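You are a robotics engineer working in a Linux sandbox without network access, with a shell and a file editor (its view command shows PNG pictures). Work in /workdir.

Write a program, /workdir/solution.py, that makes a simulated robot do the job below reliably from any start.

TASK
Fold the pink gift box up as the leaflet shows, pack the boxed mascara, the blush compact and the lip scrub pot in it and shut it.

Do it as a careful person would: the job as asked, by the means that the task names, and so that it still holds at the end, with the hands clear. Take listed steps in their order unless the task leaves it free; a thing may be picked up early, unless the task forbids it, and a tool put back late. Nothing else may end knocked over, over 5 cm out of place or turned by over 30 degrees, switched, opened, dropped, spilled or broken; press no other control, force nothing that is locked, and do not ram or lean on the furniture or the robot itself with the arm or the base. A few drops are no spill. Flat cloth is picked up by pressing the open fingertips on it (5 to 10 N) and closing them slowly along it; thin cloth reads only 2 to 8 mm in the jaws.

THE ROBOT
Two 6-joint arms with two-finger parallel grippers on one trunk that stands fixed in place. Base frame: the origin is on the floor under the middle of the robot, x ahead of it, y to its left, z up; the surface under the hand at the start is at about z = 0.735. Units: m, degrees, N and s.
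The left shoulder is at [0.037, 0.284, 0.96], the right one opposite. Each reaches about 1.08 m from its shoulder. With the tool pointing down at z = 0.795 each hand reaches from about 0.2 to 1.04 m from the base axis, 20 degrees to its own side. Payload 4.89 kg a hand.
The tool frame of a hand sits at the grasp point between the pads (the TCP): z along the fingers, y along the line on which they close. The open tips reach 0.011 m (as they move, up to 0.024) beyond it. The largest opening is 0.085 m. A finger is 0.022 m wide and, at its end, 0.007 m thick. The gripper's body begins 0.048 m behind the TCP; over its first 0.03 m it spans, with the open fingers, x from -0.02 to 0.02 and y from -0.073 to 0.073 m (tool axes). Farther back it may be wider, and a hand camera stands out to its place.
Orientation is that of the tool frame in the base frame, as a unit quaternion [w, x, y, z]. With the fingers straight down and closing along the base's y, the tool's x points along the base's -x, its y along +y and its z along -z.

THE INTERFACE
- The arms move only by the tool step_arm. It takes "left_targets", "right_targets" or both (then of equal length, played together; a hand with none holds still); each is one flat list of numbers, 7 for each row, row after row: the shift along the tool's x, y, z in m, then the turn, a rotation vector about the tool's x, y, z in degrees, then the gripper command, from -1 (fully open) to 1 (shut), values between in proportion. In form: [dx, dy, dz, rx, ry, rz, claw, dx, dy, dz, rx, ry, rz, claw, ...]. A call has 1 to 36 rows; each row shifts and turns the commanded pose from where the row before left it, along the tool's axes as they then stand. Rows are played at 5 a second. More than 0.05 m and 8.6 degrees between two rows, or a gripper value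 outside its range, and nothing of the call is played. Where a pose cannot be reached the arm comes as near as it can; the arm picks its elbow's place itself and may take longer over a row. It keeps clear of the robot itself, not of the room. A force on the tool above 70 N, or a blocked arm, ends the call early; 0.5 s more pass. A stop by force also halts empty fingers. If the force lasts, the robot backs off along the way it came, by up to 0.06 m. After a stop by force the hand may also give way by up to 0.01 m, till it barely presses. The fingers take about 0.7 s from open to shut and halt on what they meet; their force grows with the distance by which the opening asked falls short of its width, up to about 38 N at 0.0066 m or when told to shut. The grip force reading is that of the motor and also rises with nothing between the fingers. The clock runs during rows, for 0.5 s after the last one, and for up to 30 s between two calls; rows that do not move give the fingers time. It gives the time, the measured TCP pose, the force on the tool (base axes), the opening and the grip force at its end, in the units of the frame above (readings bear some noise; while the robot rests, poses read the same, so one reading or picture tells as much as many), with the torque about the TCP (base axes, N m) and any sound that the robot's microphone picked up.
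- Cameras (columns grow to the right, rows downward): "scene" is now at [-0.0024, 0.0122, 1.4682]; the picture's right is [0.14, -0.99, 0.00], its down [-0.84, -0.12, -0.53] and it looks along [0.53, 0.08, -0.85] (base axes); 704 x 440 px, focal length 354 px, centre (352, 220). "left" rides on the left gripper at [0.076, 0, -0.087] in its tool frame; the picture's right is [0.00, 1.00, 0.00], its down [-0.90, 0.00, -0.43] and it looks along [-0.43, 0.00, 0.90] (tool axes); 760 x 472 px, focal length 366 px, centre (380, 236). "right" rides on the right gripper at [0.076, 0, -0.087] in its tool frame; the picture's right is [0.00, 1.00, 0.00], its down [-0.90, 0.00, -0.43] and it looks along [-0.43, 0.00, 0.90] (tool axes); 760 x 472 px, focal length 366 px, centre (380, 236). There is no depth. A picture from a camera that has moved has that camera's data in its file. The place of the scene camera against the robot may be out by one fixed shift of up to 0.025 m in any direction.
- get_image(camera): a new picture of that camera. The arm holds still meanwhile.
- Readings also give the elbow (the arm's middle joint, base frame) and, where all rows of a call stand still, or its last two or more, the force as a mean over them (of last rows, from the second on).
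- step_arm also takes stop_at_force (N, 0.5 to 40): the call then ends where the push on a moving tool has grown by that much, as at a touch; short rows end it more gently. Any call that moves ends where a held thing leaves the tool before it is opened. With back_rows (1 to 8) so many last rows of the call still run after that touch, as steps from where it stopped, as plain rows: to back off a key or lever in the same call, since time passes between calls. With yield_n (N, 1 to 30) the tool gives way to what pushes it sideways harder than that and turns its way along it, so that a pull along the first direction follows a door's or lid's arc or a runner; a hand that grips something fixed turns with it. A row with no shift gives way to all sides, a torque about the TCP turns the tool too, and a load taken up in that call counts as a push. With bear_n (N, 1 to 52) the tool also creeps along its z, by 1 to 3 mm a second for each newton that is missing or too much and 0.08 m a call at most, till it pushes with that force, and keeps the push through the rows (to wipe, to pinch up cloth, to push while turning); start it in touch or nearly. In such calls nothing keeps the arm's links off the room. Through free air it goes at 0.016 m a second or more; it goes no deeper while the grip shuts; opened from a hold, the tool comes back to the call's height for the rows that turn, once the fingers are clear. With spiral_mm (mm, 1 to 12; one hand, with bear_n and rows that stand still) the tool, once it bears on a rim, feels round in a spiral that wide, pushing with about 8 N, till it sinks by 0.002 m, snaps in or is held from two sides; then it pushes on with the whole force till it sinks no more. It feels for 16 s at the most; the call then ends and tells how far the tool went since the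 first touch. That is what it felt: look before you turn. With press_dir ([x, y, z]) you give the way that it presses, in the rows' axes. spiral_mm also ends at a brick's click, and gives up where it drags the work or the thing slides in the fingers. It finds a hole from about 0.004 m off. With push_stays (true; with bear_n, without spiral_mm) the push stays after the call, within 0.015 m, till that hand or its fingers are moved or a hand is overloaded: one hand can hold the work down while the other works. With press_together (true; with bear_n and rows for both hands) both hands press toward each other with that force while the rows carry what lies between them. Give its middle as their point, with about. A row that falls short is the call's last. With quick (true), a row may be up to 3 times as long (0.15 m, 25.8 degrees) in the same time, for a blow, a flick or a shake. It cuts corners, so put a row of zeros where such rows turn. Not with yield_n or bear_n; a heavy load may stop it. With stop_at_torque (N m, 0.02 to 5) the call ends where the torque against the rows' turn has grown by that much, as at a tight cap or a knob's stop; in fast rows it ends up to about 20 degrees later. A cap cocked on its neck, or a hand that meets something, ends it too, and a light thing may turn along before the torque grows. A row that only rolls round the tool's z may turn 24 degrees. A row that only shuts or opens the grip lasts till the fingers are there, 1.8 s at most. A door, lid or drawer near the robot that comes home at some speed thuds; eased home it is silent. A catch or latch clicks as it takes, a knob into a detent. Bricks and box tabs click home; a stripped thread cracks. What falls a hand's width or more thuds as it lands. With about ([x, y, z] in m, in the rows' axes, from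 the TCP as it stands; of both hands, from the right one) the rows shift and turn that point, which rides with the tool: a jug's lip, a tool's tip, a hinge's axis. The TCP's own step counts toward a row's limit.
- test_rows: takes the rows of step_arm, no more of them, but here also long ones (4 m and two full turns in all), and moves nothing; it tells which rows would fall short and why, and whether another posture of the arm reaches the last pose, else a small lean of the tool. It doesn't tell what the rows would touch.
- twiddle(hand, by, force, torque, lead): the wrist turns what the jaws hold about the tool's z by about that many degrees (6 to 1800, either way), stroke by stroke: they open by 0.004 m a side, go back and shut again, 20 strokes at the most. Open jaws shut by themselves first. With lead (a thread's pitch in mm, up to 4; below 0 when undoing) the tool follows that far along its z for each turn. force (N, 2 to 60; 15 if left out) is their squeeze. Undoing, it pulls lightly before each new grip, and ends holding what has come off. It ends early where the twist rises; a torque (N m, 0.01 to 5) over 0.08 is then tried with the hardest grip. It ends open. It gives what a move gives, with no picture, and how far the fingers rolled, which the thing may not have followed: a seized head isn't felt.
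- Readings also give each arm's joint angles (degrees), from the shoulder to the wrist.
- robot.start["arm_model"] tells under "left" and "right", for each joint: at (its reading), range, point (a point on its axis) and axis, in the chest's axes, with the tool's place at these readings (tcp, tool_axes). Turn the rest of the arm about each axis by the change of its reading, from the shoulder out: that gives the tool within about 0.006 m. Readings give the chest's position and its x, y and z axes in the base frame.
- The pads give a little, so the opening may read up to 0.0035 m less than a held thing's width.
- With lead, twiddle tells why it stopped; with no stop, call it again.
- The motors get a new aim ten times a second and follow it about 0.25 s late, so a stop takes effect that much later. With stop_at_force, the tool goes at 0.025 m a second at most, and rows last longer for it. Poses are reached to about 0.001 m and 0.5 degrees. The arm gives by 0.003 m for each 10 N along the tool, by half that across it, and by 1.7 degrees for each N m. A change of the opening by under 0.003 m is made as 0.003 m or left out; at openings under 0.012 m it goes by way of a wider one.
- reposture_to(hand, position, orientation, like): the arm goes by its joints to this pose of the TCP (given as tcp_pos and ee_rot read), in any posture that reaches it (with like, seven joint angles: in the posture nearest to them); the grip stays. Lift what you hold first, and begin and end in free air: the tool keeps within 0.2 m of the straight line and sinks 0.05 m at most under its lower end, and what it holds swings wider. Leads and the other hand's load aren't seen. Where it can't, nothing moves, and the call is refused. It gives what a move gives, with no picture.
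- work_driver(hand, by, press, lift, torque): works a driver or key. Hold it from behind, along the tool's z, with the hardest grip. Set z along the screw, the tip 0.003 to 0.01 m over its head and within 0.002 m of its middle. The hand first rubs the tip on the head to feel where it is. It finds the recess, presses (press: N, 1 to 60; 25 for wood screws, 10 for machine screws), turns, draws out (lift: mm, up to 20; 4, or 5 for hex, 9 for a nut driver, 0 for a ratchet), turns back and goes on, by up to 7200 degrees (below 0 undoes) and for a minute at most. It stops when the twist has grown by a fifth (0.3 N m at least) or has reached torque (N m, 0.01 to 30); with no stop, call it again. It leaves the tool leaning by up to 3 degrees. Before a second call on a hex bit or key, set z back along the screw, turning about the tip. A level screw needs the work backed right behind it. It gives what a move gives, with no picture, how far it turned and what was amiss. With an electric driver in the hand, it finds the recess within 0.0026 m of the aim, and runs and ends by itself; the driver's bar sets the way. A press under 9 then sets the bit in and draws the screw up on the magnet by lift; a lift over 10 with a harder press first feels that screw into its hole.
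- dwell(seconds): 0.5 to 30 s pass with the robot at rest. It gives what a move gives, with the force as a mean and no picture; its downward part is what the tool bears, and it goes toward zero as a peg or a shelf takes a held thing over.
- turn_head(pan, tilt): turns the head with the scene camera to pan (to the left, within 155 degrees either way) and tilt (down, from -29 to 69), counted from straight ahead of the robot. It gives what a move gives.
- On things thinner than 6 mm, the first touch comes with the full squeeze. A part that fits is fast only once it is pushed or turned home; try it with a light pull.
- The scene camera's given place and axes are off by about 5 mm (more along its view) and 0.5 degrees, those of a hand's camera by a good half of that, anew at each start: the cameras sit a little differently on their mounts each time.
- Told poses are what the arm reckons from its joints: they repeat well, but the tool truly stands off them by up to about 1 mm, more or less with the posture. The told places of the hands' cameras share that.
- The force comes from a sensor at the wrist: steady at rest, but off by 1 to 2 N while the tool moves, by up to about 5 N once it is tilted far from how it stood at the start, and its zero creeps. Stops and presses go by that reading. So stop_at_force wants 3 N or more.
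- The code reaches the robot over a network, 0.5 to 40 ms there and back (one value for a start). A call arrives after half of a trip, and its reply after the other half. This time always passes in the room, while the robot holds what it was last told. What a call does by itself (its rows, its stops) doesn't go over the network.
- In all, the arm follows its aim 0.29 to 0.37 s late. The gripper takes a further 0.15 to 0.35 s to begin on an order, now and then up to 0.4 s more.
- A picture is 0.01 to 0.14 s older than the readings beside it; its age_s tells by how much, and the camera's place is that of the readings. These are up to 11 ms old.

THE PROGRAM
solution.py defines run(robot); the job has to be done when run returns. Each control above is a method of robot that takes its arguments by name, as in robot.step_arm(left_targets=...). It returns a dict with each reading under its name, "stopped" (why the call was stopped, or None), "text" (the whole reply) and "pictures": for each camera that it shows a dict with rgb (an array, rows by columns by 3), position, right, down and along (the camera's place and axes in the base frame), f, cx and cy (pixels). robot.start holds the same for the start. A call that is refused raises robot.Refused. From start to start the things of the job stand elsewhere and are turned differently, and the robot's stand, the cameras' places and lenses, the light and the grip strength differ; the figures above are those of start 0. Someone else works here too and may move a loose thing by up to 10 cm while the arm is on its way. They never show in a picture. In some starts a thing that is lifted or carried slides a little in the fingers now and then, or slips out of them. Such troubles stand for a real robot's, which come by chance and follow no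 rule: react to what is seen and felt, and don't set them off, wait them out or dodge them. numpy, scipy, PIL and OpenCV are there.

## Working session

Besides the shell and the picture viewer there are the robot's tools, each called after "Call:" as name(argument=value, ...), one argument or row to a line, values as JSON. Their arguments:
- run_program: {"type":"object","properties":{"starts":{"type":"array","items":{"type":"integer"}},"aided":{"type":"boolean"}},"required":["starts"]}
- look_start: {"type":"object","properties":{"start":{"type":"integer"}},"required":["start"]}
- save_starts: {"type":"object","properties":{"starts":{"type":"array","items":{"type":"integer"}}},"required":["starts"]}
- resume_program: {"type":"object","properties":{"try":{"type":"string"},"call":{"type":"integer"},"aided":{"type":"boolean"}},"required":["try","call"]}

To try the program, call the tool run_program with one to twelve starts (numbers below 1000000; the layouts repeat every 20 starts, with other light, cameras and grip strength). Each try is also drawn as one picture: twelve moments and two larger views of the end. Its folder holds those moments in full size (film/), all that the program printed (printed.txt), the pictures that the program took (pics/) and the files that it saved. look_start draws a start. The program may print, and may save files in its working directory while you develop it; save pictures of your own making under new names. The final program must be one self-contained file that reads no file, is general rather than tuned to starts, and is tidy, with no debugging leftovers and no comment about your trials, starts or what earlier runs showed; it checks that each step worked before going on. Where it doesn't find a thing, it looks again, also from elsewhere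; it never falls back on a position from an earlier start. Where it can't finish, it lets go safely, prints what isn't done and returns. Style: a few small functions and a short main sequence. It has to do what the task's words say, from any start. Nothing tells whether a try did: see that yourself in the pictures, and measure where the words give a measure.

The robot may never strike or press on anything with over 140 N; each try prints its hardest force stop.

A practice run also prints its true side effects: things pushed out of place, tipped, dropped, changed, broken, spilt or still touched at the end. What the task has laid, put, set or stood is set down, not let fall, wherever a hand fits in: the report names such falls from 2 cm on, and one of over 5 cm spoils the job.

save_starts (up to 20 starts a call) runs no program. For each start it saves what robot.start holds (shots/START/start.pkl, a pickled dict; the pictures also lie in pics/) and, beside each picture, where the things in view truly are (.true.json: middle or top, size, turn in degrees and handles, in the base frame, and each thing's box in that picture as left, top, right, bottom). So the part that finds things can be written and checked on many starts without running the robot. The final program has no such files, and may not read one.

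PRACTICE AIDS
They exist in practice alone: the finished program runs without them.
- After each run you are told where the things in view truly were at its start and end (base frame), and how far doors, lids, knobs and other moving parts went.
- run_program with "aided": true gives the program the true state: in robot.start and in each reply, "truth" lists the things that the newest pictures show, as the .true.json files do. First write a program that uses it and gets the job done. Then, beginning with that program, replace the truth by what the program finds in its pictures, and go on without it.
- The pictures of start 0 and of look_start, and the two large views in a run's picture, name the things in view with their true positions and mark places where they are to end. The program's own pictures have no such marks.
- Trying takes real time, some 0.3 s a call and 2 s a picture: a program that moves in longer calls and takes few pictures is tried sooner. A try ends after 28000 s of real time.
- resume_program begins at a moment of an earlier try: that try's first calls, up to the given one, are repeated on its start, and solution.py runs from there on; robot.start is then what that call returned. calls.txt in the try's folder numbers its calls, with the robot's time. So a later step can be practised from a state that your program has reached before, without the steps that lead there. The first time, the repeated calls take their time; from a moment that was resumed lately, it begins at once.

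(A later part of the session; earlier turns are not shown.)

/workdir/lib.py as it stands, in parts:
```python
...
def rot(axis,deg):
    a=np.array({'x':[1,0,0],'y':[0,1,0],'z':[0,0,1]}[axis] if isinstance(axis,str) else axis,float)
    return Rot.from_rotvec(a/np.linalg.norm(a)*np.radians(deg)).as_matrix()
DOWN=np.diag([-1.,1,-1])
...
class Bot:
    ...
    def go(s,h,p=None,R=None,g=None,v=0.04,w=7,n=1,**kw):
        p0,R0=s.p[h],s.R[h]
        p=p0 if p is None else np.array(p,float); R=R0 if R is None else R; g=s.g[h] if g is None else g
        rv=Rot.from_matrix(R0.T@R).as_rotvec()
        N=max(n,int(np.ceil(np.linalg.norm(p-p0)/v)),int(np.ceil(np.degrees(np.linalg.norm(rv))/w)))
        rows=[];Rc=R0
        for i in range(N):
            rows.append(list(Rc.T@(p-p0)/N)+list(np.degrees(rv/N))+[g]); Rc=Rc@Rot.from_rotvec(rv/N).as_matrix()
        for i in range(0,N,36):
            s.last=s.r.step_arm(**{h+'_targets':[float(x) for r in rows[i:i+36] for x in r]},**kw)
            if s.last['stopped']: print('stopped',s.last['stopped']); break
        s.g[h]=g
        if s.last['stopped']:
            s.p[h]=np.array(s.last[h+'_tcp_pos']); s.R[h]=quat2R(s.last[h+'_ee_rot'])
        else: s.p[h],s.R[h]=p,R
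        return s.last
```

View /workdir/v/a.png

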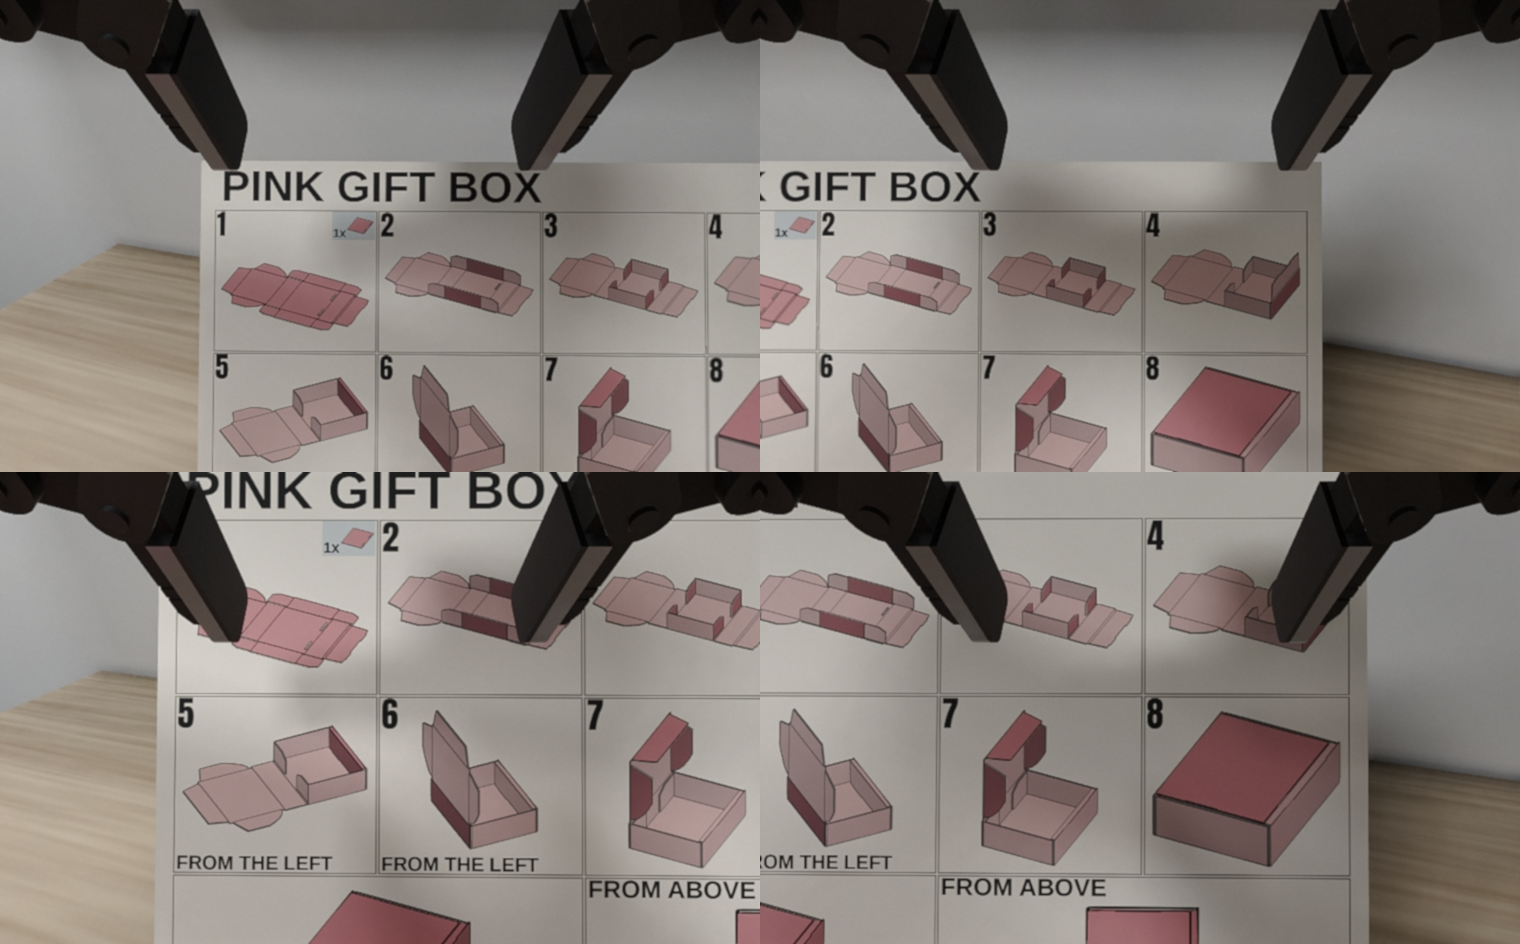

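View /workdir/v/b.png

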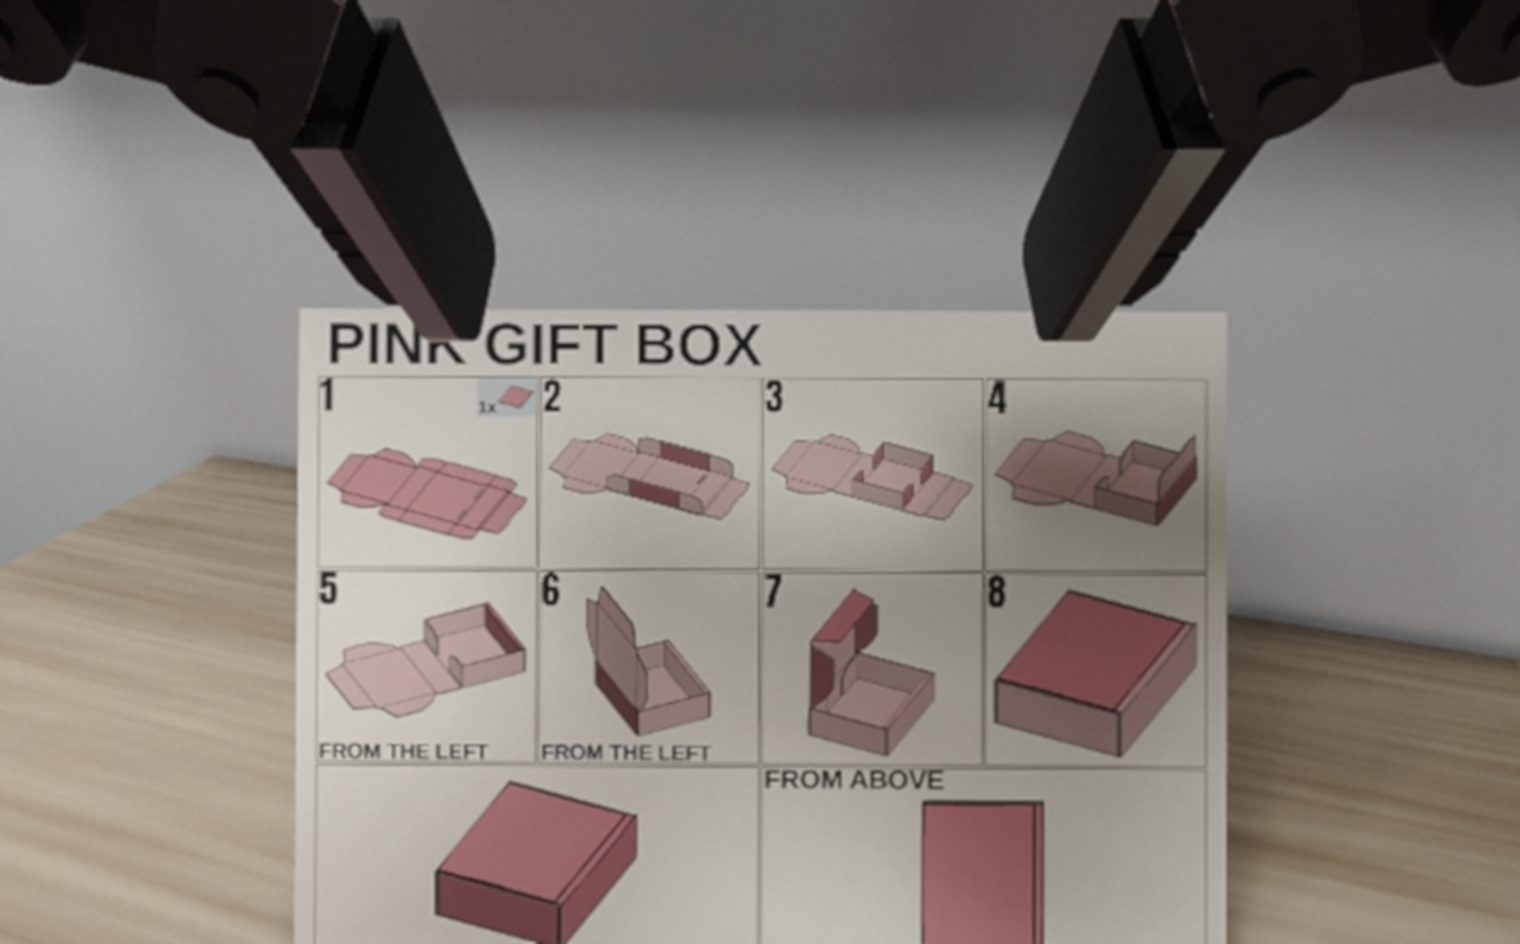

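```bash
cd /workdir; cat > rect.py <<'E'
import numpy as np, json, cv2
from PIL import Image
def load(path):
    d=json.load(open(path+'.json')); d['rgb']=np.array(Image.open(path+'.png').convert('RGB')); return d
def proj(pic,P):
    d=np.asarray(P)-pic['position']; z=d@np.array(pic['along'])
    return np.stack([pic['cx']+pic['f']*(d@np.array(pic['right']))/z,pic['cy']+pic['f']*(d@np.array(pic['down']))/z],-1)
def rectify(pic,c,yaw,xr,yr,res,z):
    a=np.radians(yaw); R=np.array([[np.cos(a),-np.sin(a)],[np.sin(a),np.cos(a)]])
    X,Y=np.meshgrid(np.arange(xr[0],xr[1],res),np.arange(yr[0],yr[1],res),indexing='ij')
    P=np.concatenate([np.stack([X,Y],-1)@R.T+c[:2],np.full(X.shape+(1,),z)],-1)
    uv=proj(pic,P).astype(np.float32)-0.5
    return cv2.remap(pic['rgb'],uv[...,0],uv[...,1],cv2.INTER_CUBIC)
E
python3 -c "
from rect import *
ims=[rectify(load(f'runs/002_start0/pics/{n}_left'),np.array([0.449,0.247]),-12,(-0.15,0.15),(-0.2,0.3),0.0003125,0.738) for n in ['016','018','021','023']]
for i,im in enumerate(ims): Image.fromarray(im).save(f'v/r{i}.png')
W=Image.new('RGB',(760*2,472*2))
for i,n in enumerate(['016','018','021','023']):
    W.paste(Image.open(f'runs/002_start0/pics/{n}_left.png'),((i%2)*760,(i//2)*472))
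W.save('v/a.png')
"
```

```text
(no output)
```

View /workdir/v/a.png

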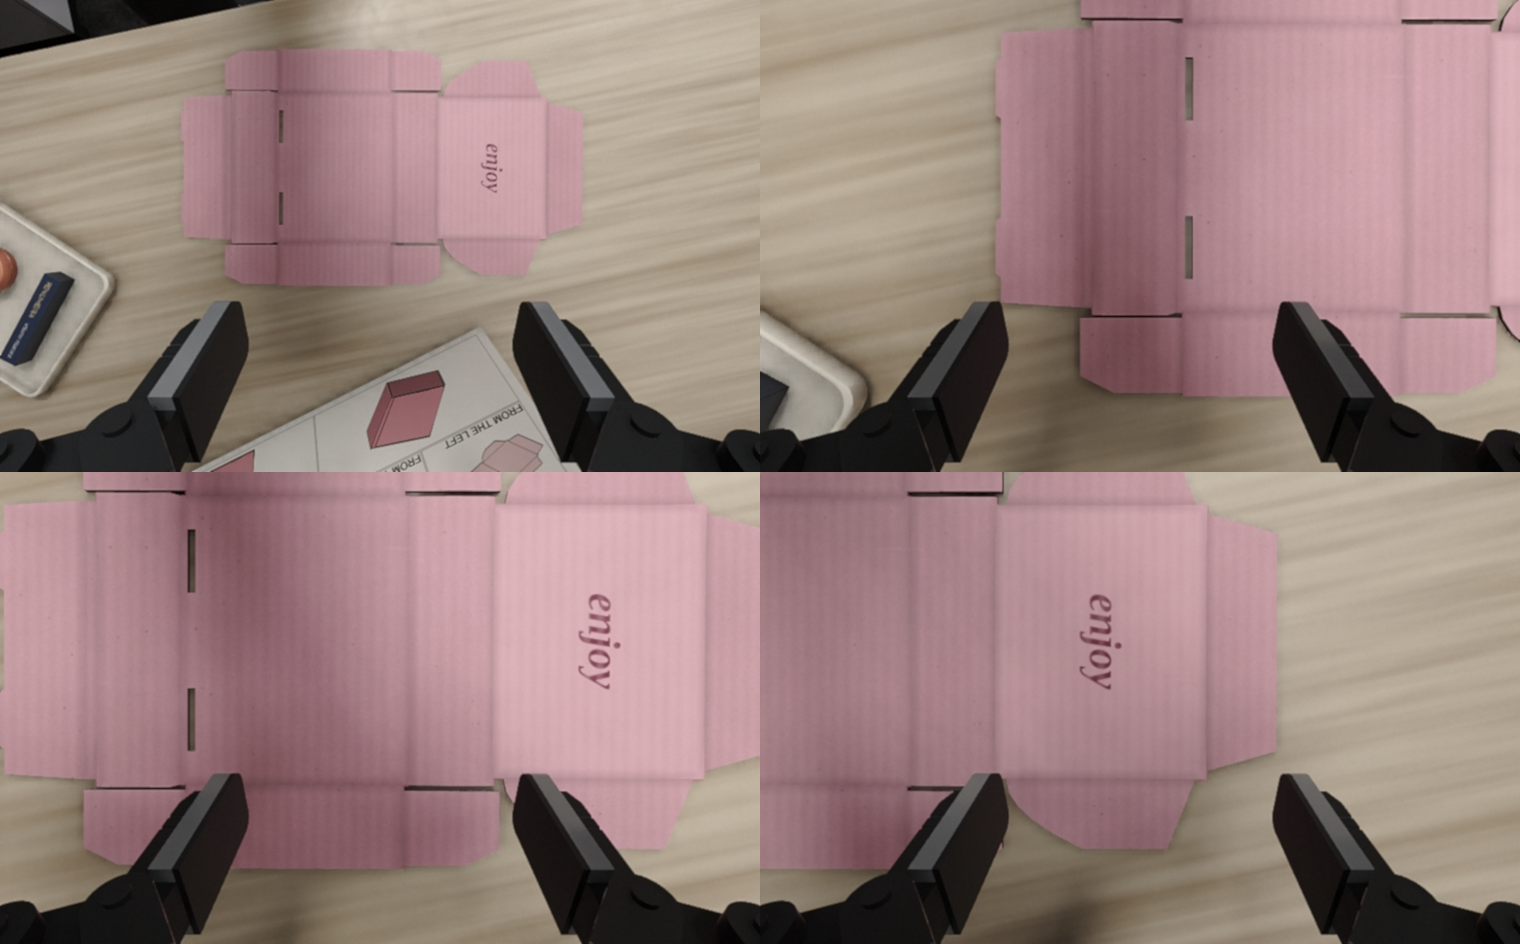

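View /workdir/v/r0.png

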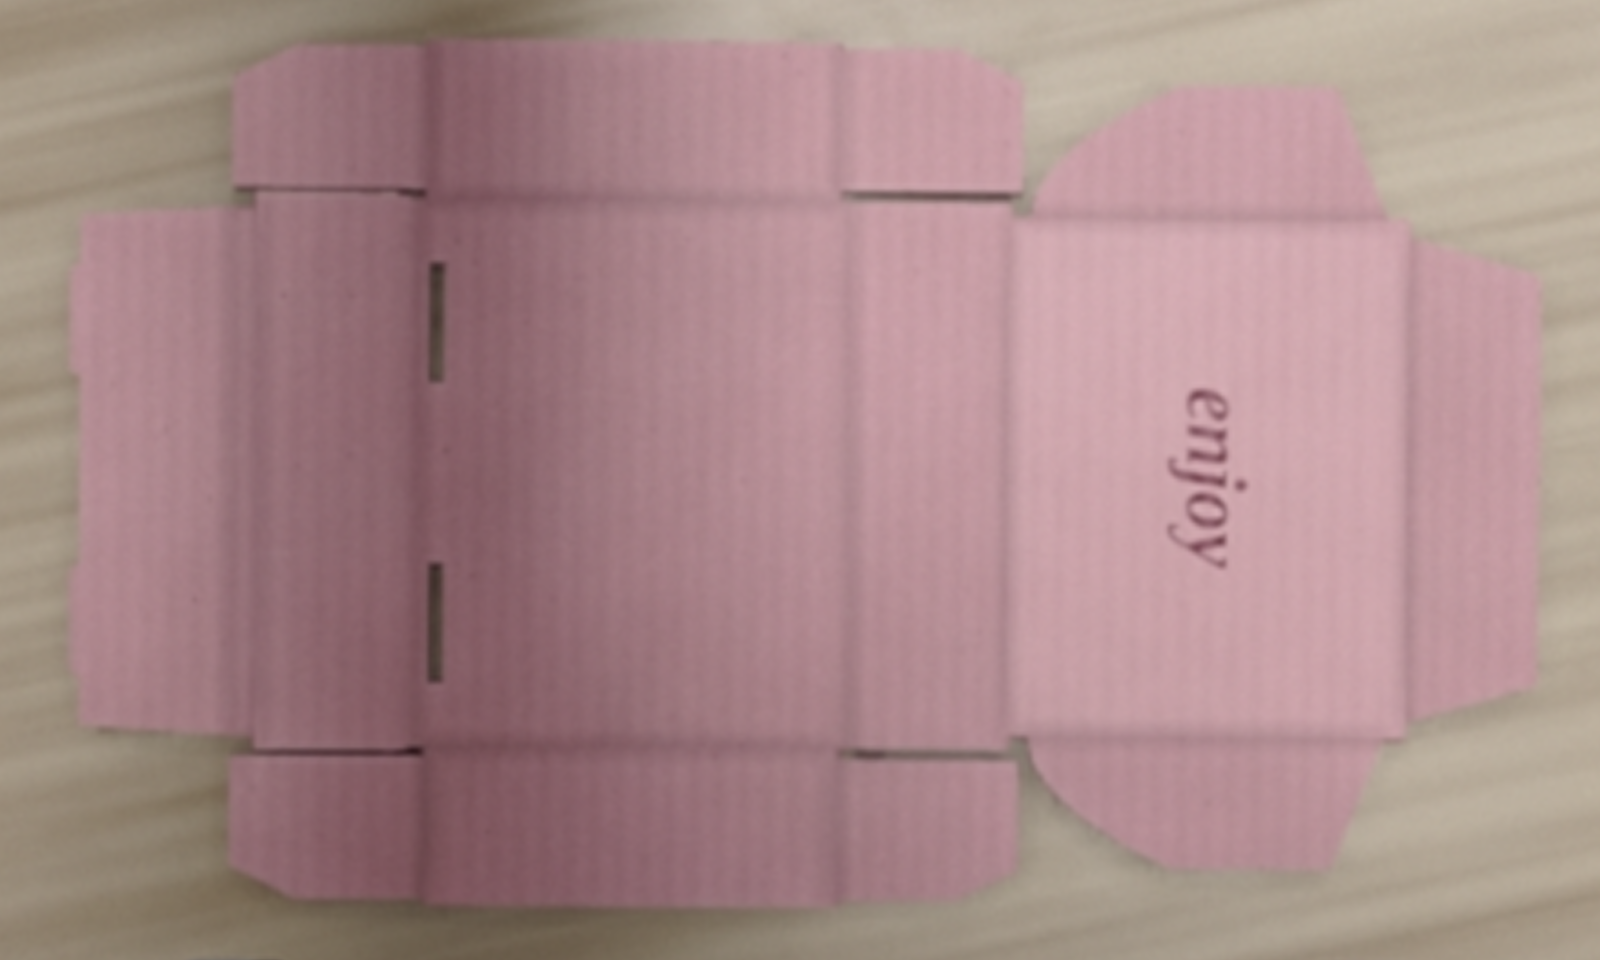

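```bash
cd /workdir
cat >> lib.py <<'E'

SHORT={'right side':'RS','left side':'LS','right front ear':'RFE','left front ear':'LFE','right back ear':'RBE','left back ear':'LBE','front wall':'FW','wall top':'WT','inner wall':'IW','back wall':'BW','lid':'LID','lid flap':'FL','right lid wing':'RW','left lid wing':'LW'}
def tr(r,tag=''):
    s=''
    for t in r.get('truth',[]):
        n=t['name'].replace('pink gift box ','')
        if n in SHORT: s+=f" {SHORT[n]}={t['now']:.0f}"
        if n=='pink gift box': s=f" box={t['centre']},{t['yaw']},t{t['tilt']}"+s
    print(f"[{tag} t={r['clock']}]",s)
def st(r,h):
    return f"{h[0]} p={r[h+'_tcp_pos']} F={r[h+'_contact_force']} w={r[h+'_gripper_width']} stop={r['stopped']}"
def extra(r):
    import re
    return [l for l in r['text'].split('\n') if not re.match(r'(left_|right_|chest|head pan|clock|left joints|right joints)',l)]
E
cat > solution.py <<'E'
import sys; sys.path.insert(0,'/workdir')
from lib import *
def run(robot):
    b=Bot(robot)
    T={t['name']:t for t in robot.start['truth']}
    B=T['pink gift box']; c=np.array(B['centre']); c[2]=0.735; Rz=rot('z',B['yaw'])
    def tip(h,q,R,**kw):
        return b.go(h,c+Rz@np.array(q)-R[:,2]*0.024,R,**kw)
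    Rr=Rz@rot('x',35)@rot('z',90)@DOWN
    Rl=Rz@rot('y',-8)@DOWN
    tip('left',[-0.145,0,0.15],Rl,g=1)
    tip('right',[0.03,-0.02,0.15],Rr,g=1)
    r=tip('right',[0.03,-0.02,0.02],Rr); print(st(r,'right'),extra(r),b.p['right'])
    r=tip('right',[0.03,-0.02,-0.01],Rr,stop_at_force=6); print(st(r,'right'),extra(r))
    r=robot.step_arm(right_targets=[0,0,0,0,0,0,1]*3); print(st(r,'right'),extra(r))
    r=robot.step_arm(right_targets=[0,0,0,0,0,0,1]*3); print(st(r,'right'),extra(r))
    r=robot.step_arm(right_targets=[0,0,0,0,0,0,1]*5,bear_n=10,push_stays=True,press_dir=list(Rr.T@[0,0,-1])); print(st(r,'right'),extra(r))
    r=tip('left',[-0.145,0,0.015],Rl); print(st(r,'left'),st(r,'right'),extra(r),b.p['left'])
    r=tip('left',[-0.145,0,-0.01],Rl,stop_at_force=4); print(st(r,'left'),extra(r))
    Rl=Rz@DOWN
    r=tip('left',[-0.150,0,0.01],Rl); print(st(r,'left'),extra(r))
    r=tip('left',[-0.150,0,-0.01],Rl,stop_at_force=4); print(st(r,'left'),extra(r))
    r=robot.dwell(seconds=0.5); print(st(r,'left'),st(r,'right'),extra(r))
    r=b.go('left',b.p['left']+[0,0,0.0012]); print(st(r,'left'),extra(r))
    r=b.go('left',b.p['left']+Rz@[0.015,0,0],stop_at_force=3,v=0.002); print(st(r,'left'),st(r,'right'),extra(r))
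    tr(robot.get_image(camera='left'))
    p0=b.p['left'].copy()
    for a in [2,5,10,20,30,45,60,75,90]:
        r=b.go('left',p0+Rz@[0.0495*(1-np.cos(np.radians(a)))+0.0003,0,0.0495*np.sin(np.radians(a))*(1 if a<25 else 0.7)],v=0.004); print(a,st(r,'left'),st(r,'right'),extra(r))
        tr(r,'step')
        tr(robot.get_image(camera='right'))
    r=b.go('left',p0+[0,0,0.035],v=0.01)
    tr(robot.get_image(camera='right'))
    robot.dwell(seconds=5)
    tr(robot.get_image(camera='right'))
    tr(robot.get_image(camera='scene'))
E
```

```text
(no output)
```

Call:
run_program(
  starts=[19],
  aided=true,
)

```text
start 19: the program crashed; ended at 22 s after 15 calls; force stops 1, the hardest at 92 N; side effects: gift is still touched; picture: runs/003_start19/film.png
truly, at the start (base frame, m): pink gift box middle [0.432, 0.113, 0.736], turned 10.0 degrees; boxed mascara middle [0.445, -0.16, 0.749], turned 102.0 degrees; pink gift box inside top [0.431, 0.114, 0.738], turned 10.0 degrees; blush compact middle [0.522, -0.163, 0.748], turned 85.0 degrees; lip scrub pot middle [0.593, -0.129, 0.749], turned 106.0 degrees; gift box leaflet middle [0.724, 0.186, 0.868], turned -92.0 degrees; pink gift box right back ear middle [0.522, 0.221, 0.736], turned to 0.0 degrees (shut 90.0, open 0.0); pink gift box right side middle [0.539, 0.132, 0.736], turned to -0.0 degrees (shut 90.0, open 0.0); pink gift box back wall middle [0.415, 0.202, 0.736], turned to -0.0 degrees (shut 90.0, open 0.0); pink gift box right lid wing middle [0.496, 0.308, 0.736], turned to 0.0 degrees (shut 90.0, open 0.0); spares tray middle [0.523, -0.151, 0.743], turned 97.0 degrees; pink gift box lid middle [0.4, 0.287, 0.736], turned to -0.0 degrees (shut 90.0, open 0.0); pink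 gift box right front ear middle [0.555, 0.041, 0.736], turned to -0.0 degrees (shut 90.0, open 0.0); pink gift box front wall middle [0.448, 0.023, 0.736], turned to -0.0 degrees (shut 90.0, open 0.0); pink gift box wall top middle [0.453, -0.005, 0.736], turned to -0.0 degrees (shut 90.0, open 0.0); pink gift box inner wall middle [0.458, -0.032, 0.736], turned to 0.0 degrees (shut 90.0, open 0.0)
truly, at the end (base frame, m): pink gift box middle [0.442, 0.115, 0.737], turned 11.0 degrees; boxed mascara middle [0.445, -0.16, 0.749], turned 102.0 degrees; pink gift box inside top [0.442, 0.116, 0.738], turned 11.0 degrees; pink gift box left side middle [0.335, 0.094, 0.736], turned to -0.0 degrees (shut 90.0, open 0.0); pink gift box front wall middle [0.459, 0.025, 0.737], turned to 0.0 degrees (shut 90.0, open 0.0); pink gift box wall top middle [0.464, -0.002, 0.737], turned to 0.0 degrees (shut 90.0, open 0.0); pink gift box left back ear middle [0.318, 0.184, 0.737], turned to 0.0 degrees (shut 90.0, open 0.0); pink gift box right side middle [0.549, 0.135, 0.737], turned to 0.0 degrees (shut 90.0, open 0.0); pink gift box left front ear middle [0.353, 0.004, 0.737], turned to 0.0 degrees (shut 90.0, open 0.0); pink gift box right front ear middle [0.566, 0.044, 0.737], turned to 0.0 degrees (shut 90.0, open 0.0); pink gift box inner wall middle [0.469, -0.029, 0.737], turned to 0.0 degrees (shut 90.0, open 0.0); pink gift box back wall middle [0.425, 0.204, 0.736], turned to -0.0 degrees (shut 90.0, open 0.0); pink gift box right back ear middle [0.532, 0.224, 0.737], turned to 0.0 degrees (shut 90.0, open 0.0); pink gift box left lid wing middle [0.312, 0.273, 0.737], turned to 0.0 degrees (shut 90.0, open 0.0); pink gift box lid middle [0.409, 0.289, 0.736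], turned to 0.0 degrees (shut 90.0, open 0.0); pink gift box right lid wing middle [0.504, 0.31, 0.737], turned to 0.0 degrees (shut 90.0, open 0.0)
truly, parts that move: pink gift box right back ear turns from 90 (shut) to 0 (open) degrees: 0 at the start, 0 to 0 on the way, 0 at the end; pink gift box right side turns from 90 (shut) to 0 (open) degrees: -0 at the start, -0 to -0 on the way, 0 at the end; pink gift box back wall turns from 90 (shut) to 0 (open) degrees: -0 at the start, -0 to -0 on the way, -0 at the end; pink gift box right lid wing turns from 90 (shut) to 0 (open) degrees: 0 at the start, 0 to 0 on the way, 0 at the end; pink gift box lid turns from 90 (shut) to 0 (open) degrees: -0 at the start, -0 to -0 on the way, 0 at the end; pink gift box right front ear turns from 90 (shut) to 0 (open) degrees: -0 at the start, -0 to -0 on the way, 0 at the end; pink gift box front wall turns from 90 (shut) to 0 (open) degrees: -0 at the start, -0 to -0 on the way, 0 at the end; pink gift box wall top turns from 90 (shut) to 0 (open) degrees: -0 at the start, -0 to -0 on the way, 0 at the end
was asked; the commanded pose now lies on the row's line, as far along as the tool got ["stopped in row 1 (left hand): the force on the tool changed by as much as was asked; the commanded pose now lies on the row's line, as far along as the tool got"]
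l p=[0.2843, 0.0868, 0.7683] F=[0.2, -0.1, -1.1] w=0.0 stop=None []
stopped stopped in row 1 (left hand): the force on the tool passed its limit at 92 N (the readings are from after the stop); the commanded pose is now the measured one
l p=[0.2852, 0.0868, 0.7585] F=[-0.7, 0.5, 1.9] w=0.0 stop=stopped in row 1 (left hand): the force on the tool passed its limit at 92 N (the readings are from after the stop); the commanded pose is now the measured one ['stops so far: 1, the hardest at 92 N', 'stopped in row 1 (left hand): the force on the tool passed its limit at 92 N (the readings are from after the stop); the commanded pose is now the measured one']
l p=[0.2852, 0.0868, 0.7585] F=[-0.1, 0.0, 0.1] w=0.0 stop=None r p=[0.4679, 0.0851, 0.7639] F=[1.2, 1.2, -0.2] w=0.0 stop=None ['stops so far: 1, the hardest at 92 N']
l p=[0.2853, 0.0867, 0.7596] F=[-0.3, 0.1, -0.9] w=0.0 stop=None ['stops so far: 1, the hardest at 92 N']
stopped stopped in row 8 (left hand): the force on the tool changed by as much as was asked; the commanded pose now lies on the row's line, as far along as the tool got
l p=[0.3003, 0.0894, 0.7596] F=[-0.9, -0.6, -0.1] w=0.0 stop=stopped in row 8 (left hand): the force on the tool changed by as much as was asked; the commanded pose now lies on the row's line, as far along as the tool got r p=[0.4679, 0.0852, 0.764] F=[1.4, 1.8, -1.0] w=0.0 stop=stopped in row 8 (left hand): the force on the tool changed by as much as was asked; the commanded pose now lies on the row's line, as far along as the tool got ['stops so far: 1, the hardest at 92 N', "stopped in row 8 (left hand): the force on the tool changed by as much as was asked; the commanded pose now lies on the row's line, as far along as the tool got"]
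Traceback (most recent call last):
  File "solution.py", line 26, in run
    tr(robot.get_image(camera='left'))
    ~~^^^^^^^^^^^^^^^^^^^^^^^^^^^^^^^^
  File "/workdir/lib.py", line 43, in tr
    print(f"[{tag} t={r['clock']}]",s)
                      ~^^^^^^^^^
KeyError: 'clock'
```

```bash
cd /workdir; cut -c1-330 runs/003_start19/printed.txt | head -14; cat runs/003_start19/calls.txt | tr '\n' ';'
```

```text
r p=[0.4676, 0.0857, 0.7745] F=[1.0, 1.3, -0.8] w=0.0 stop=None [] [0.4674 0.085  0.7747]
stopped stopped in row 1 (right hand): the force on the tool changed by as much as was asked; the commanded pose now lies on the row's line, as far along as the tool got
r p=[0.4679, 0.0854, 0.764] F=[1.5, 1.7, -0.4] w=0.0 stop=stopped in row 1 (right hand): the force on the tool changed by as much as was asked; the commanded pose now lies on the row's line, as far along as the tool got ["stopped in row 1 (right hand): the force on the tool changed by as much as was asked; the commanded pose now
r p=[0.4678, 0.0855, 0.764] F=[1.3, 1.5, -0.7] w=0.0 stop=None []
r p=[0.4678, 0.0855, 0.764] F=[1.2, 1.6, -1.2] w=0.0 stop=None []
r p=[0.4678, 0.0854, 0.7635] F=[-1.5, 1.2, 10.9] w=0.0 stop=None []
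l p=[0.2848, 0.0885, 0.774] F=[0.2, -0.3, 0.5] w=0.0 stop=None r p=[0.4678, 0.0854, 0.7635] F=[-2.2, 1.8, 11.2] w=0.0 stop=None [] [0.2859 0.0872 0.7738]
stopped stopped in row 1 (left hand): the force on the tool changed by as much as was asked; the commanded pose now lies on the row's line, as far along as the tool got
l p=[0.2841, 0.0881, 0.7599] F=[0.1, -0.1, 0.8] w=0.0 stop=stopped in row 1 (left hand): the force on the tool changed by as much as was asked; the commanded pose now lies on the row's line, as far along as the tool got ["stopped in row 1 (left hand): the force on the tool changed by as much as was asked; the commanded pose now 
l p=[0.2843, 0.0868, 0.7683] F=[0.2, -0.1, -1.1] w=0.0 stop=None []
stopped stopped in row 1 (left hand): the force on the tool passed its limit at 92 N (the readings are from after the stop); the commanded pose is now the measured one
l p=[0.2852, 0.0868, 0.7585] F=[-0.7, 0.5, 1.9] w=0.0 stop=stopped in row 1 (left hand): the force on the tool passed its limit at 92 N (the readings are from after the stop); the commanded pose is now the measured one ['stops so far: 1, the hardest at 92 N', 'stopped in row 1 (left hand): the force on the tool passed its limit 
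l p=[0.2852, 0.0868, 0.7585] F=[-0.1, 0.0, 0.1] w=0.0 stop=None r p=[0.4679, 0.0851, 0.7639] F=[1.2, 1.2, -0.2] w=0.0 stop=None ['stops so far: 1, the hardest at 92 N']
l p=[0.2853, 0.0867, 0.7596] F=[-0.3, 0.1, -0.9] w=0.0 stop=None ['stops so far: 1, the hardest at 92 N']
1 2.3 s step_arm;2 5.9 s step_arm;3 7.3 s step_arm;4 8.7 s step_arm;5 9.9 s step_arm;6 11.1 s step_arm;7 12.7 s step_arm;8 14.1 s step_arm;9 15.6 s step_arm;10 16.6 s step_arm;11 18.0 s step_arm;12 19.0 s dwell;13 19.8 s step_arm;14 22.4 s step_arm;15 22.4 s get_image;
```

View /workdir/runs/003_start19/film.png

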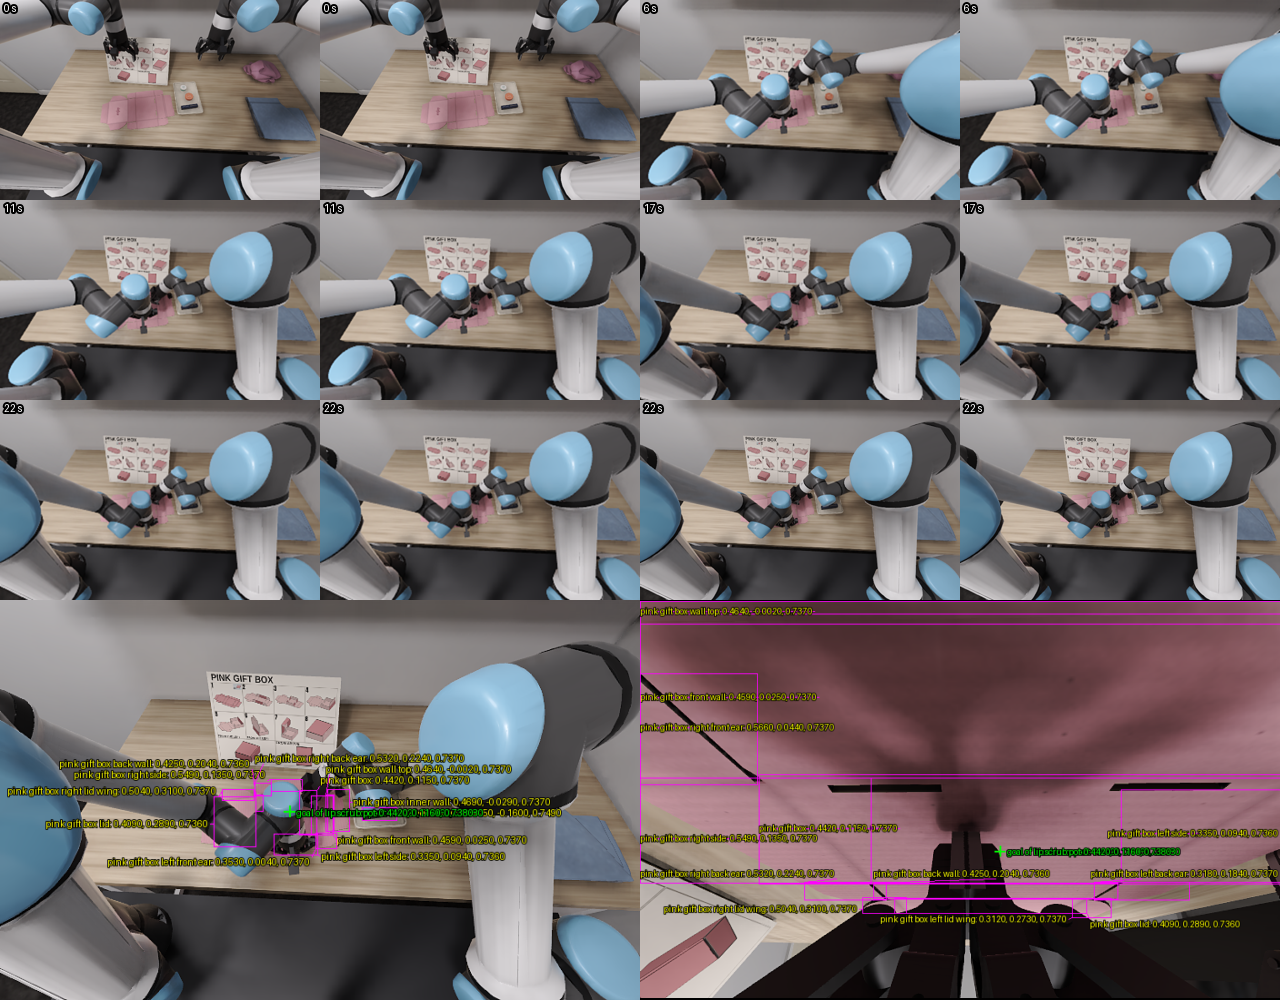

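```bash
cd /workdir; python3 - <<'E'
s=open('lib.py').read()
s=s.replace("""print(f"[{tag} t={r['clock']}]",s)""","""print(f"[{tag}]",s)""")
s=s.replace("""stop={r['stopped']}\"""","""{'STOP' if r['stopped'] else ''}\"""")
s=s.replace("print('stopped',s.last['stopped']); break","print('  !',s.last['stopped'][8:100]); break")
s=s.replace("if not re.match(r'(left_|right_|chest|head pan|clock|left joints|right joints)',l)]","if not re.match(r'(left_|right_|chest|head pan|clock|left joints|right joints|stop)',l)] or ''")
open('lib.py','w').write(s)
E
cat > solution.py <<'E'
import sys; sys.path.insert(0,'/workdir')
from lib import *
def run(robot):
    b=Bot(robot)
    T={t['name']:t for t in robot.start['truth']}
    B=T['pink gift box']; c=np.array(B['centre']); c[2]=0.735; Rz=rot('z',B['yaw'])
    def tip(h,q,R,**kw):
        return b.go(h,c+Rz@np.array(q)-R[:,2]*0.0235,R,**kw)
    Rr=Rz@rot('x',30)@rot('z',-90)@DOWN
    Rr=Rz@rot('x',30)@DOWN
    Rl=Rz@DOWN
    tip('left',[-0.15,0,0.15],Rl,g=1)
    tip('right',[0.03,-0.02,0.15],Rr,g=1)
    r=tip('right',[0.03,-0.02,0.012],Rr); print(st(r,'right'),extra(r),b.p['right'])
    r=robot.step_arm(right_targets=[0,0,0,0,0,0,1]*8,bear_n=10,push_stays=True,press_dir=list(Rr.T@[0,0,-1])); print(st(r,'right'),extra(r))
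    r=tip('left',[-0.15,0,0.004],Rl); print(st(r,'left'),st(r,'right'),extra(r),b.p['left'])
    r=tip('left',[-0.150,0,-0.003],Rl,stop_at_force=3,v=0.0005); print(st(r,'left'),extra(r))
    r=robot.dwell(seconds=0.5); print(st(r,'left'),st(r,'right'),extra(r))
    r=b.go('left',b.p['left']+[0,0,0.0007]); print(st(r,'left'),extra(r))
    r=b.go('left',b.p['left']+Rz@[0.012,0,0],stop_at_force=3,v=0.0005); print(st(r,'left'),st(r,'right'),extra(r))
    tr(robot.get_image(camera='left'))
    p0=b.p['left'].copy()
    for a in [2,5,10,20,30,45,60,75,90]:
        r=b.go('left',p0+Rz@[0.0495*(1-np.cos(np.radians(a)))+0.0005,0,0.0495*np.sin(np.radians(a))*(1 if a<25 else 0.7)],v=0.004); print(a,st(r,'left'),st(r,'right'),extra(r))
        tr(r,'step')
        if a in (10,45,90): tr(robot.get_image(camera='right'))
    r=b.go('left',p0+[0,0,0.035],v=0.01)
    tr(robot.get_image(camera='right'))
    robot.dwell(seconds=5)
    tr(robot.get_image(camera='right'))
    tr(robot.get_image(camera='scene'))
E
```

```text
(no output)
```

Call:
run_program(
  starts=[19],
  aided=true,
)

```text
start 19: the program ran to its end; ended at 35 s after 27 calls; force stops 0; side effects: gift is still touched; picture: runs/004_start19/film.png
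truly, at the start (base frame, m): pink gift box middle [0.432, 0.113, 0.736], turned 10.0 degrees; boxed mascara middle [0.445, -0.16, 0.749], turned 102.0 degrees; pink gift box inside top [0.431, 0.114, 0.738], turned 10.0 degrees; blush compact middle [0.522, -0.163, 0.748], turned 85.0 degrees; lip scrub pot middle [0.593, -0.129, 0.749], turned 106.0 degrees; gift box leaflet middle [0.724, 0.186, 0.868], turned -92.0 degrees; pink gift box right back ear middle [0.522, 0.221, 0.736], turned to 0.0 degrees (shut 90.0, open 0.0); pink gift box right side middle [0.539, 0.132, 0.736], turned to -0.0 degrees (shut 90.0, open 0.0); pink gift box back wall middle [0.415, 0.202, 0.736], turned to -0.0 degrees (shut 90.0, open 0.0); pink gift box right lid wing middle [0.496, 0.308, 0.736], turned to 0.0 degrees (shut 90.0, open 0.0); spares tray middle [0.523, -0.151, 0.743], turned 97.0 degrees; pink gift box lid middle [0.4, 0.287, 0.736], turned to -0.0 degrees (shut 90.0, open 0.0); pink gift box right front ear middle [0.555, 0.041, 0.736], turned to -0.0 degrees (shut 90.0, open 0.0); pink gift box front wall middle [0.448, 0.023, 0.736], turned to -0.0 degrees (shut 90.0, open 0.0); pink gift box wall top middle [0.453, -0.005, 0.736], turned to -0.0 degrees (shut 90.0, open 0.0); pink gift box inner wall middle [0.458, -0.032, 0.736], turned to 0.0 degrees (shut 90.0, open 0.0)
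truly, at the end (base frame, m): pink gift box middle [0.433, 0.113, 0.736], turned 10.0 degrees; boxed mascara middle [0.445, -0.16, 0.749], turned 102.0 degrees; pink gift box inside top [0.432, 0.115, 0.738], turned 10.0 degrees; pink gift box left side middle [0.326, 0.093, 0.737], turned to 0.2 degrees (shut 90.0, open 0.0); pink gift box front wall middle [0.449, 0.023, 0.737], turned to 0.0 degrees (shut 90.0, open 0.0); pink gift box right side middle [0.539, 0.132, 0.737], turned to 0.0 degrees (shut 90.0, open 0.0); pink gift box wall top middle [0.454, -0.004, 0.737], turned to -0.0 degrees (shut 90.0, open 0.0); pink gift box left back ear middle [0.31, 0.183, 0.737], turned to 0.0 degrees (shut 90.0, open 0.0); pink gift box left front ear middle [0.342, 0.002, 0.737], turned to 0.0 degrees (shut 90.0, open 0.0); pink gift box inner wall middle [0.459, -0.031, 0.737], turned to -0.0 degrees (shut 90.0, open 0.0); pink gift box back wall middle [0.416, 0.203, 0.737], turned to 0.0 degrees (shut 90.0, open 0.0); pink gift box right back ear middle [0.523, 0.222, 0.737], turned to 0.0 degrees (shut 90.0, open 0.0); pink gift box left lid wing middle [0.304, 0.273, 0.737], turned to 0.0 degrees (shut 90.0, open 0.0); pink gift box lid middle [0.401, 0.287, 0.737], turned to -0.0 degrees (shut 90.0, open 0.0); pink gift box right lid wing middle [0.496, 0.308, 0.737], turned to 0.0 degrees (shut 90.0, open 0.0); spares tray middle [0.523, -0.151, 0.743], turned 97.0 degrees
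truly, parts that move: pink gift box right back ear turns from 90 (shut) to 0 (open) degrees: 0 at the start, 0 to 0 on the way, 0 at the end; pink gift box right side turns from 90 (shut) to 0 (open) degrees: -0 at the start, -0 to -0 on the way, 0 at the end; pink gift box back wall turns from 90 (shut) to 0 (open) degrees: -0 at the start, -0 to -0 on the way, 0 at the end; pink gift box right lid wing turns from 90 (shut) to 0 (open) degrees: 0 at the start, 0 to 0 on the way, 0 at the end; pink gift box lid turns from 90 (shut) to 0 (open) degrees: -0 at the start, -0 to -0 on the way, -0 at the end; pink gift box right front ear turns from 90 (shut) to 0 (open) degrees: -0 at the start, -0 to -0 on the way, 0 at the end; pink gift box front wall turns from 90 (shut) to 0 (open) degrees: -0 at the start, -0 to -0 on the way, 0 at the end; pink gift box wall top turns from 90 (shut) to 0 (open) degrees: -0 at the start, -0 to -0 on the way, -0 at the end
0.0  r p=[0.4679, 0.0875, 0.7598] F=[1.1, 0.6, 9.7] w=0.0  
[step]  box=[0.433, 0.113, 0.736],10.0,t0 LS=0 FW=0 RS=0 WT=-0 LBE=0 RFE=0 LFE=0 IW=-0 BW=0 RBE=0 LW=0
5 l p=[0.2905, 0.0883, 0.7633] F=[0.0, -0.3, -1.0] w=0.0  r p=[0.4679, 0.0875, 0.7598] F=[0.8, 0.4, 10.0] w=0.0  
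[step]  box=[0.433, 0.113, 0.736],10.0,t0 LS=0 FW=0 RS=0 WT=-0 LBE=0 RFE=0 LFE=0 IW=-0 BW=0 RBE=0 LW=0
10 l p=[0.2914, 0.0892, 0.7676] F=[0.2, -0.3, -0.6] w=0.0  r p=[0.4679, 0.0875, 0.7598] F=[0.8, 0.6, 9.8] w=0.0  
[step]  box=[0.433, 0.113, 0.736],10.0,t0 LS=0 FW=0 RS=0 WT=-0 LBE=0 RFE=0 LFE=0 IW=-0 BW=0 RBE=0 LW=0
[]  box=[0.433, 0.113, 0.736],10.0,t0 LS=0 FW=0 RS=0 WT=-0 LBE=0 RFE=0 LFE=0 IW=-0 BW=0 RBE=0 LW=0
20 l p=[0.2933, 0.0891, 0.7763] F=[0.3, -0.6, -0.3] w=0.0  r p=[0.4679, 0.0875, 0.7598] F=[0.4, 0.6, 9.6] w=0.0  
[step]  box=[0.433, 0.113, 0.736],10.0,t0 LS=0 FW=0 RS=0 WT=-0 RFE=0 LBE=0 LFE=0 IW=-0 BW=0 RBE=0 LW=0
30 l p=[0.2969, 0.0898, 0.7764] F=[-0.9, -0.4, -0.3] w=0.0  r p=[0.4679, 0.0875, 0.7598] F=[0.5, 0.7, 9.8] w=0.0  
[step]  box=[0.433, 0.113, 0.736],10.0,t0 LS=0 FW=0 RS=0 WT=-0 LBE=0 RFE=0 LFE=0 IW=-0 BW=0 RBE=0 LW=0
45 l p=[0.3047, 0.0913, 0.784] F=[-0.6, -0.4, -0.9] w=0.0  r p=[0.4679, 0.0875, 0.7598] F=[0.4, 0.5, 10.0] w=0.0  
[step]  box=[0.433, 0.113, 0.736],10.0,t0 LS=0 FW=0 RS=0 WT=-0 RFE=0 LBE=0 LFE=0 IW=-0 BW=0 RBE=0 LW=0
[]  box=[0.433, 0.113, 0.736],10.0,t0 LS=0 FW=0 RS=0 WT=-0 RFE=0 LBE=0 LFE=0 IW=-0 BW=0 RBE=0 LW=0
60 l p=[0.3148, 0.0929, 0.7896] F=[-0.7, -0.2, -0.8] w=0.0  r p=[0.4679, 0.0875, 0.7598] F=[0.7, 0.5, 10.0] w=0.0  
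[step]  box=[0.433, 0.113, 0.736],10.0,t0 LS=0 FW=0 RS=0 WT=-0 RFE=0 LBE=0 LFE=0 IW=-0 BW=0 RBE=0 LW=0
75 l p=[0.3267, 0.0946, 0.7924] F=[0.2, 0.4, -0.1] w=0.0  r p=[0.4679, 0.0875, 0.7598] F=[0.7, 0.5, 10.1] w=0.0  
[step]  box=[0.433, 0.113, 0.736],10.0,t0 LS=0 FW=0 RS=0 WT=-0 RFE=0 LBE=0 LFE=0 IW=-0 BW=0 RBE=0 LW=0
90 l p=[0.339, 0.0969, 0.794] F=[0.2, 0.1, -0.4] w=0.0  r p=[0.4679, 0.0875, 0.7598] F=[0.3, 0.7, 9.8] w=0.0  
[step]  box=[0.433, 0.113, 0.736],10.0,t0 LS=0 FW=0 RS=0 WT=-0 RFE=0 LBE=0 LFE=0 IW=-0 BW=0 RBE=0 LW=0
[]  box=[0.433, 0.113, 0.736],10.0,t0 LS=0 FW=0 RS=0 WT=-0 RFE=0 LBE=0 LFE=0 IW=-0 BW=0 RBE=0 LW=0
[]  box=[0.433, 0.113, 0.736],10.0,t0 LS=0 FW=0 RS=0 WT=-0 RFE=0 LBE=0 LFE=0 IW=-0 BW=0 RBE=0 LW=0
[]  box=[0.433, 0.113, 0.736],10.0,t0 LS=0 FW=0 RS=0 WT=-0 RFE=0 LBE=0 LFE=0 IW=-0 BW=0 RBE=0 LW=0
[]  box=[0.433, 0.113, 0.736],10.0,t0 LS=0 FW=0 RS=0 WT=-0 LBE=0 LFE=0 IW=-0 BW=0 RBE=0 LW=0 LID=-0 RW=0
```

```bash
cd /workdir; cut -c1-230 runs/004_start19/printed.txt | head -14; ls runs/004_start19/pics/*.png
```

```text
r p=[0.4674, 0.0877, 0.7668] F=[1.2, 2.3, -1.3] w=0.0   [0.4671 0.0869 0.7674]
r p=[0.4674, 0.0875, 0.7598] F=[-1.1, 0.0, 9.7] w=0.0  
l p=[0.2837, 0.0873, 0.7628] F=[-0.6, 0.3, 0.0] w=0.0  r p=[0.4674, 0.0875, 0.7598] F=[-1.9, 0.4, 10.1] w=0.0   [0.2843 0.087  0.7625]
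  ! in row 11 (left hand): the force on the tool changed by as much as was asked; the commanded 
l p=[0.2838, 0.0872, 0.7585] F=[0.0, 0.3, 1.5] w=0.0 STOP 
l p=[0.2838, 0.0872, 0.7585] F=[0.0, 0.3, 1.6] w=0.0  r p=[0.4674, 0.0875, 0.7598] F=[-0.6, 0.1, 9.8] w=0.0  
l p=[0.2836, 0.0872, 0.7586] F=[0.1, -0.1, -0.3] w=0.0  
  ! in row 17 (left hand): the force on the tool changed by as much as was asked; the commanded 
l p=[0.2903, 0.0882, 0.7592] F=[0.4, -0.1, -0.3] w=0.0 STOP r p=[0.4679, 0.0875, 0.7598] F=[0.7, 0.6, 9.9] w=0.0 STOP 
[]  box=[0.433, 0.113, 0.736],10.0,t0 LS=0 FW=0 RS=0 WT=-0 LBE=0 RFE=0 LFE=0 IW=-0 BW=0 RBE=0 LW=0
2 l p=[0.2905, 0.0881, 0.7612] F=[0.5, -0.1, -0.4] w=0.0  r p=[0.4679, 0.0875, 0.7598] F=[1.1, 0.6, 9.7] w=0.0  
[step]  box=[0.433, 0.113, 0.736],10.0,t0 LS=0 FW=0 RS=0 WT=-0 LBE=0 RFE=0 LFE=0 IW=-0 BW=0 RBE=0 LW=0
5 l p=[0.2905, 0.0883, 0.7633] F=[0.0, -0.3, -1.0] w=0.0  r p=[0.4679, 0.0875, 0.7598] F=[0.8, 0.4, 10.0] w=0.0  
[step]  box=[0.433, 0.113, 0.736],10.0,t0 LS=0 FW=0 RS=0 WT=-0 LBE=0 RFE=0 LFE=0 IW=-0 BW=0 RBE=0 LW=0
runs/004_start19/pics/000_left.png
runs/004_start19/pics/000_right.png
runs/004_start19/pics/000_scene.png
runs/004_start19/pics/013_left.png
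runs/004_start19/pics/017_right.png
runs/004_start19/pics/022_right.png
runs/004_start19/pics/026_right.png
runs/004_start19/pics/029_right.png
runs/004_start19/pics/032_right.png
runs/004_start19/pics/033_scene.png
```

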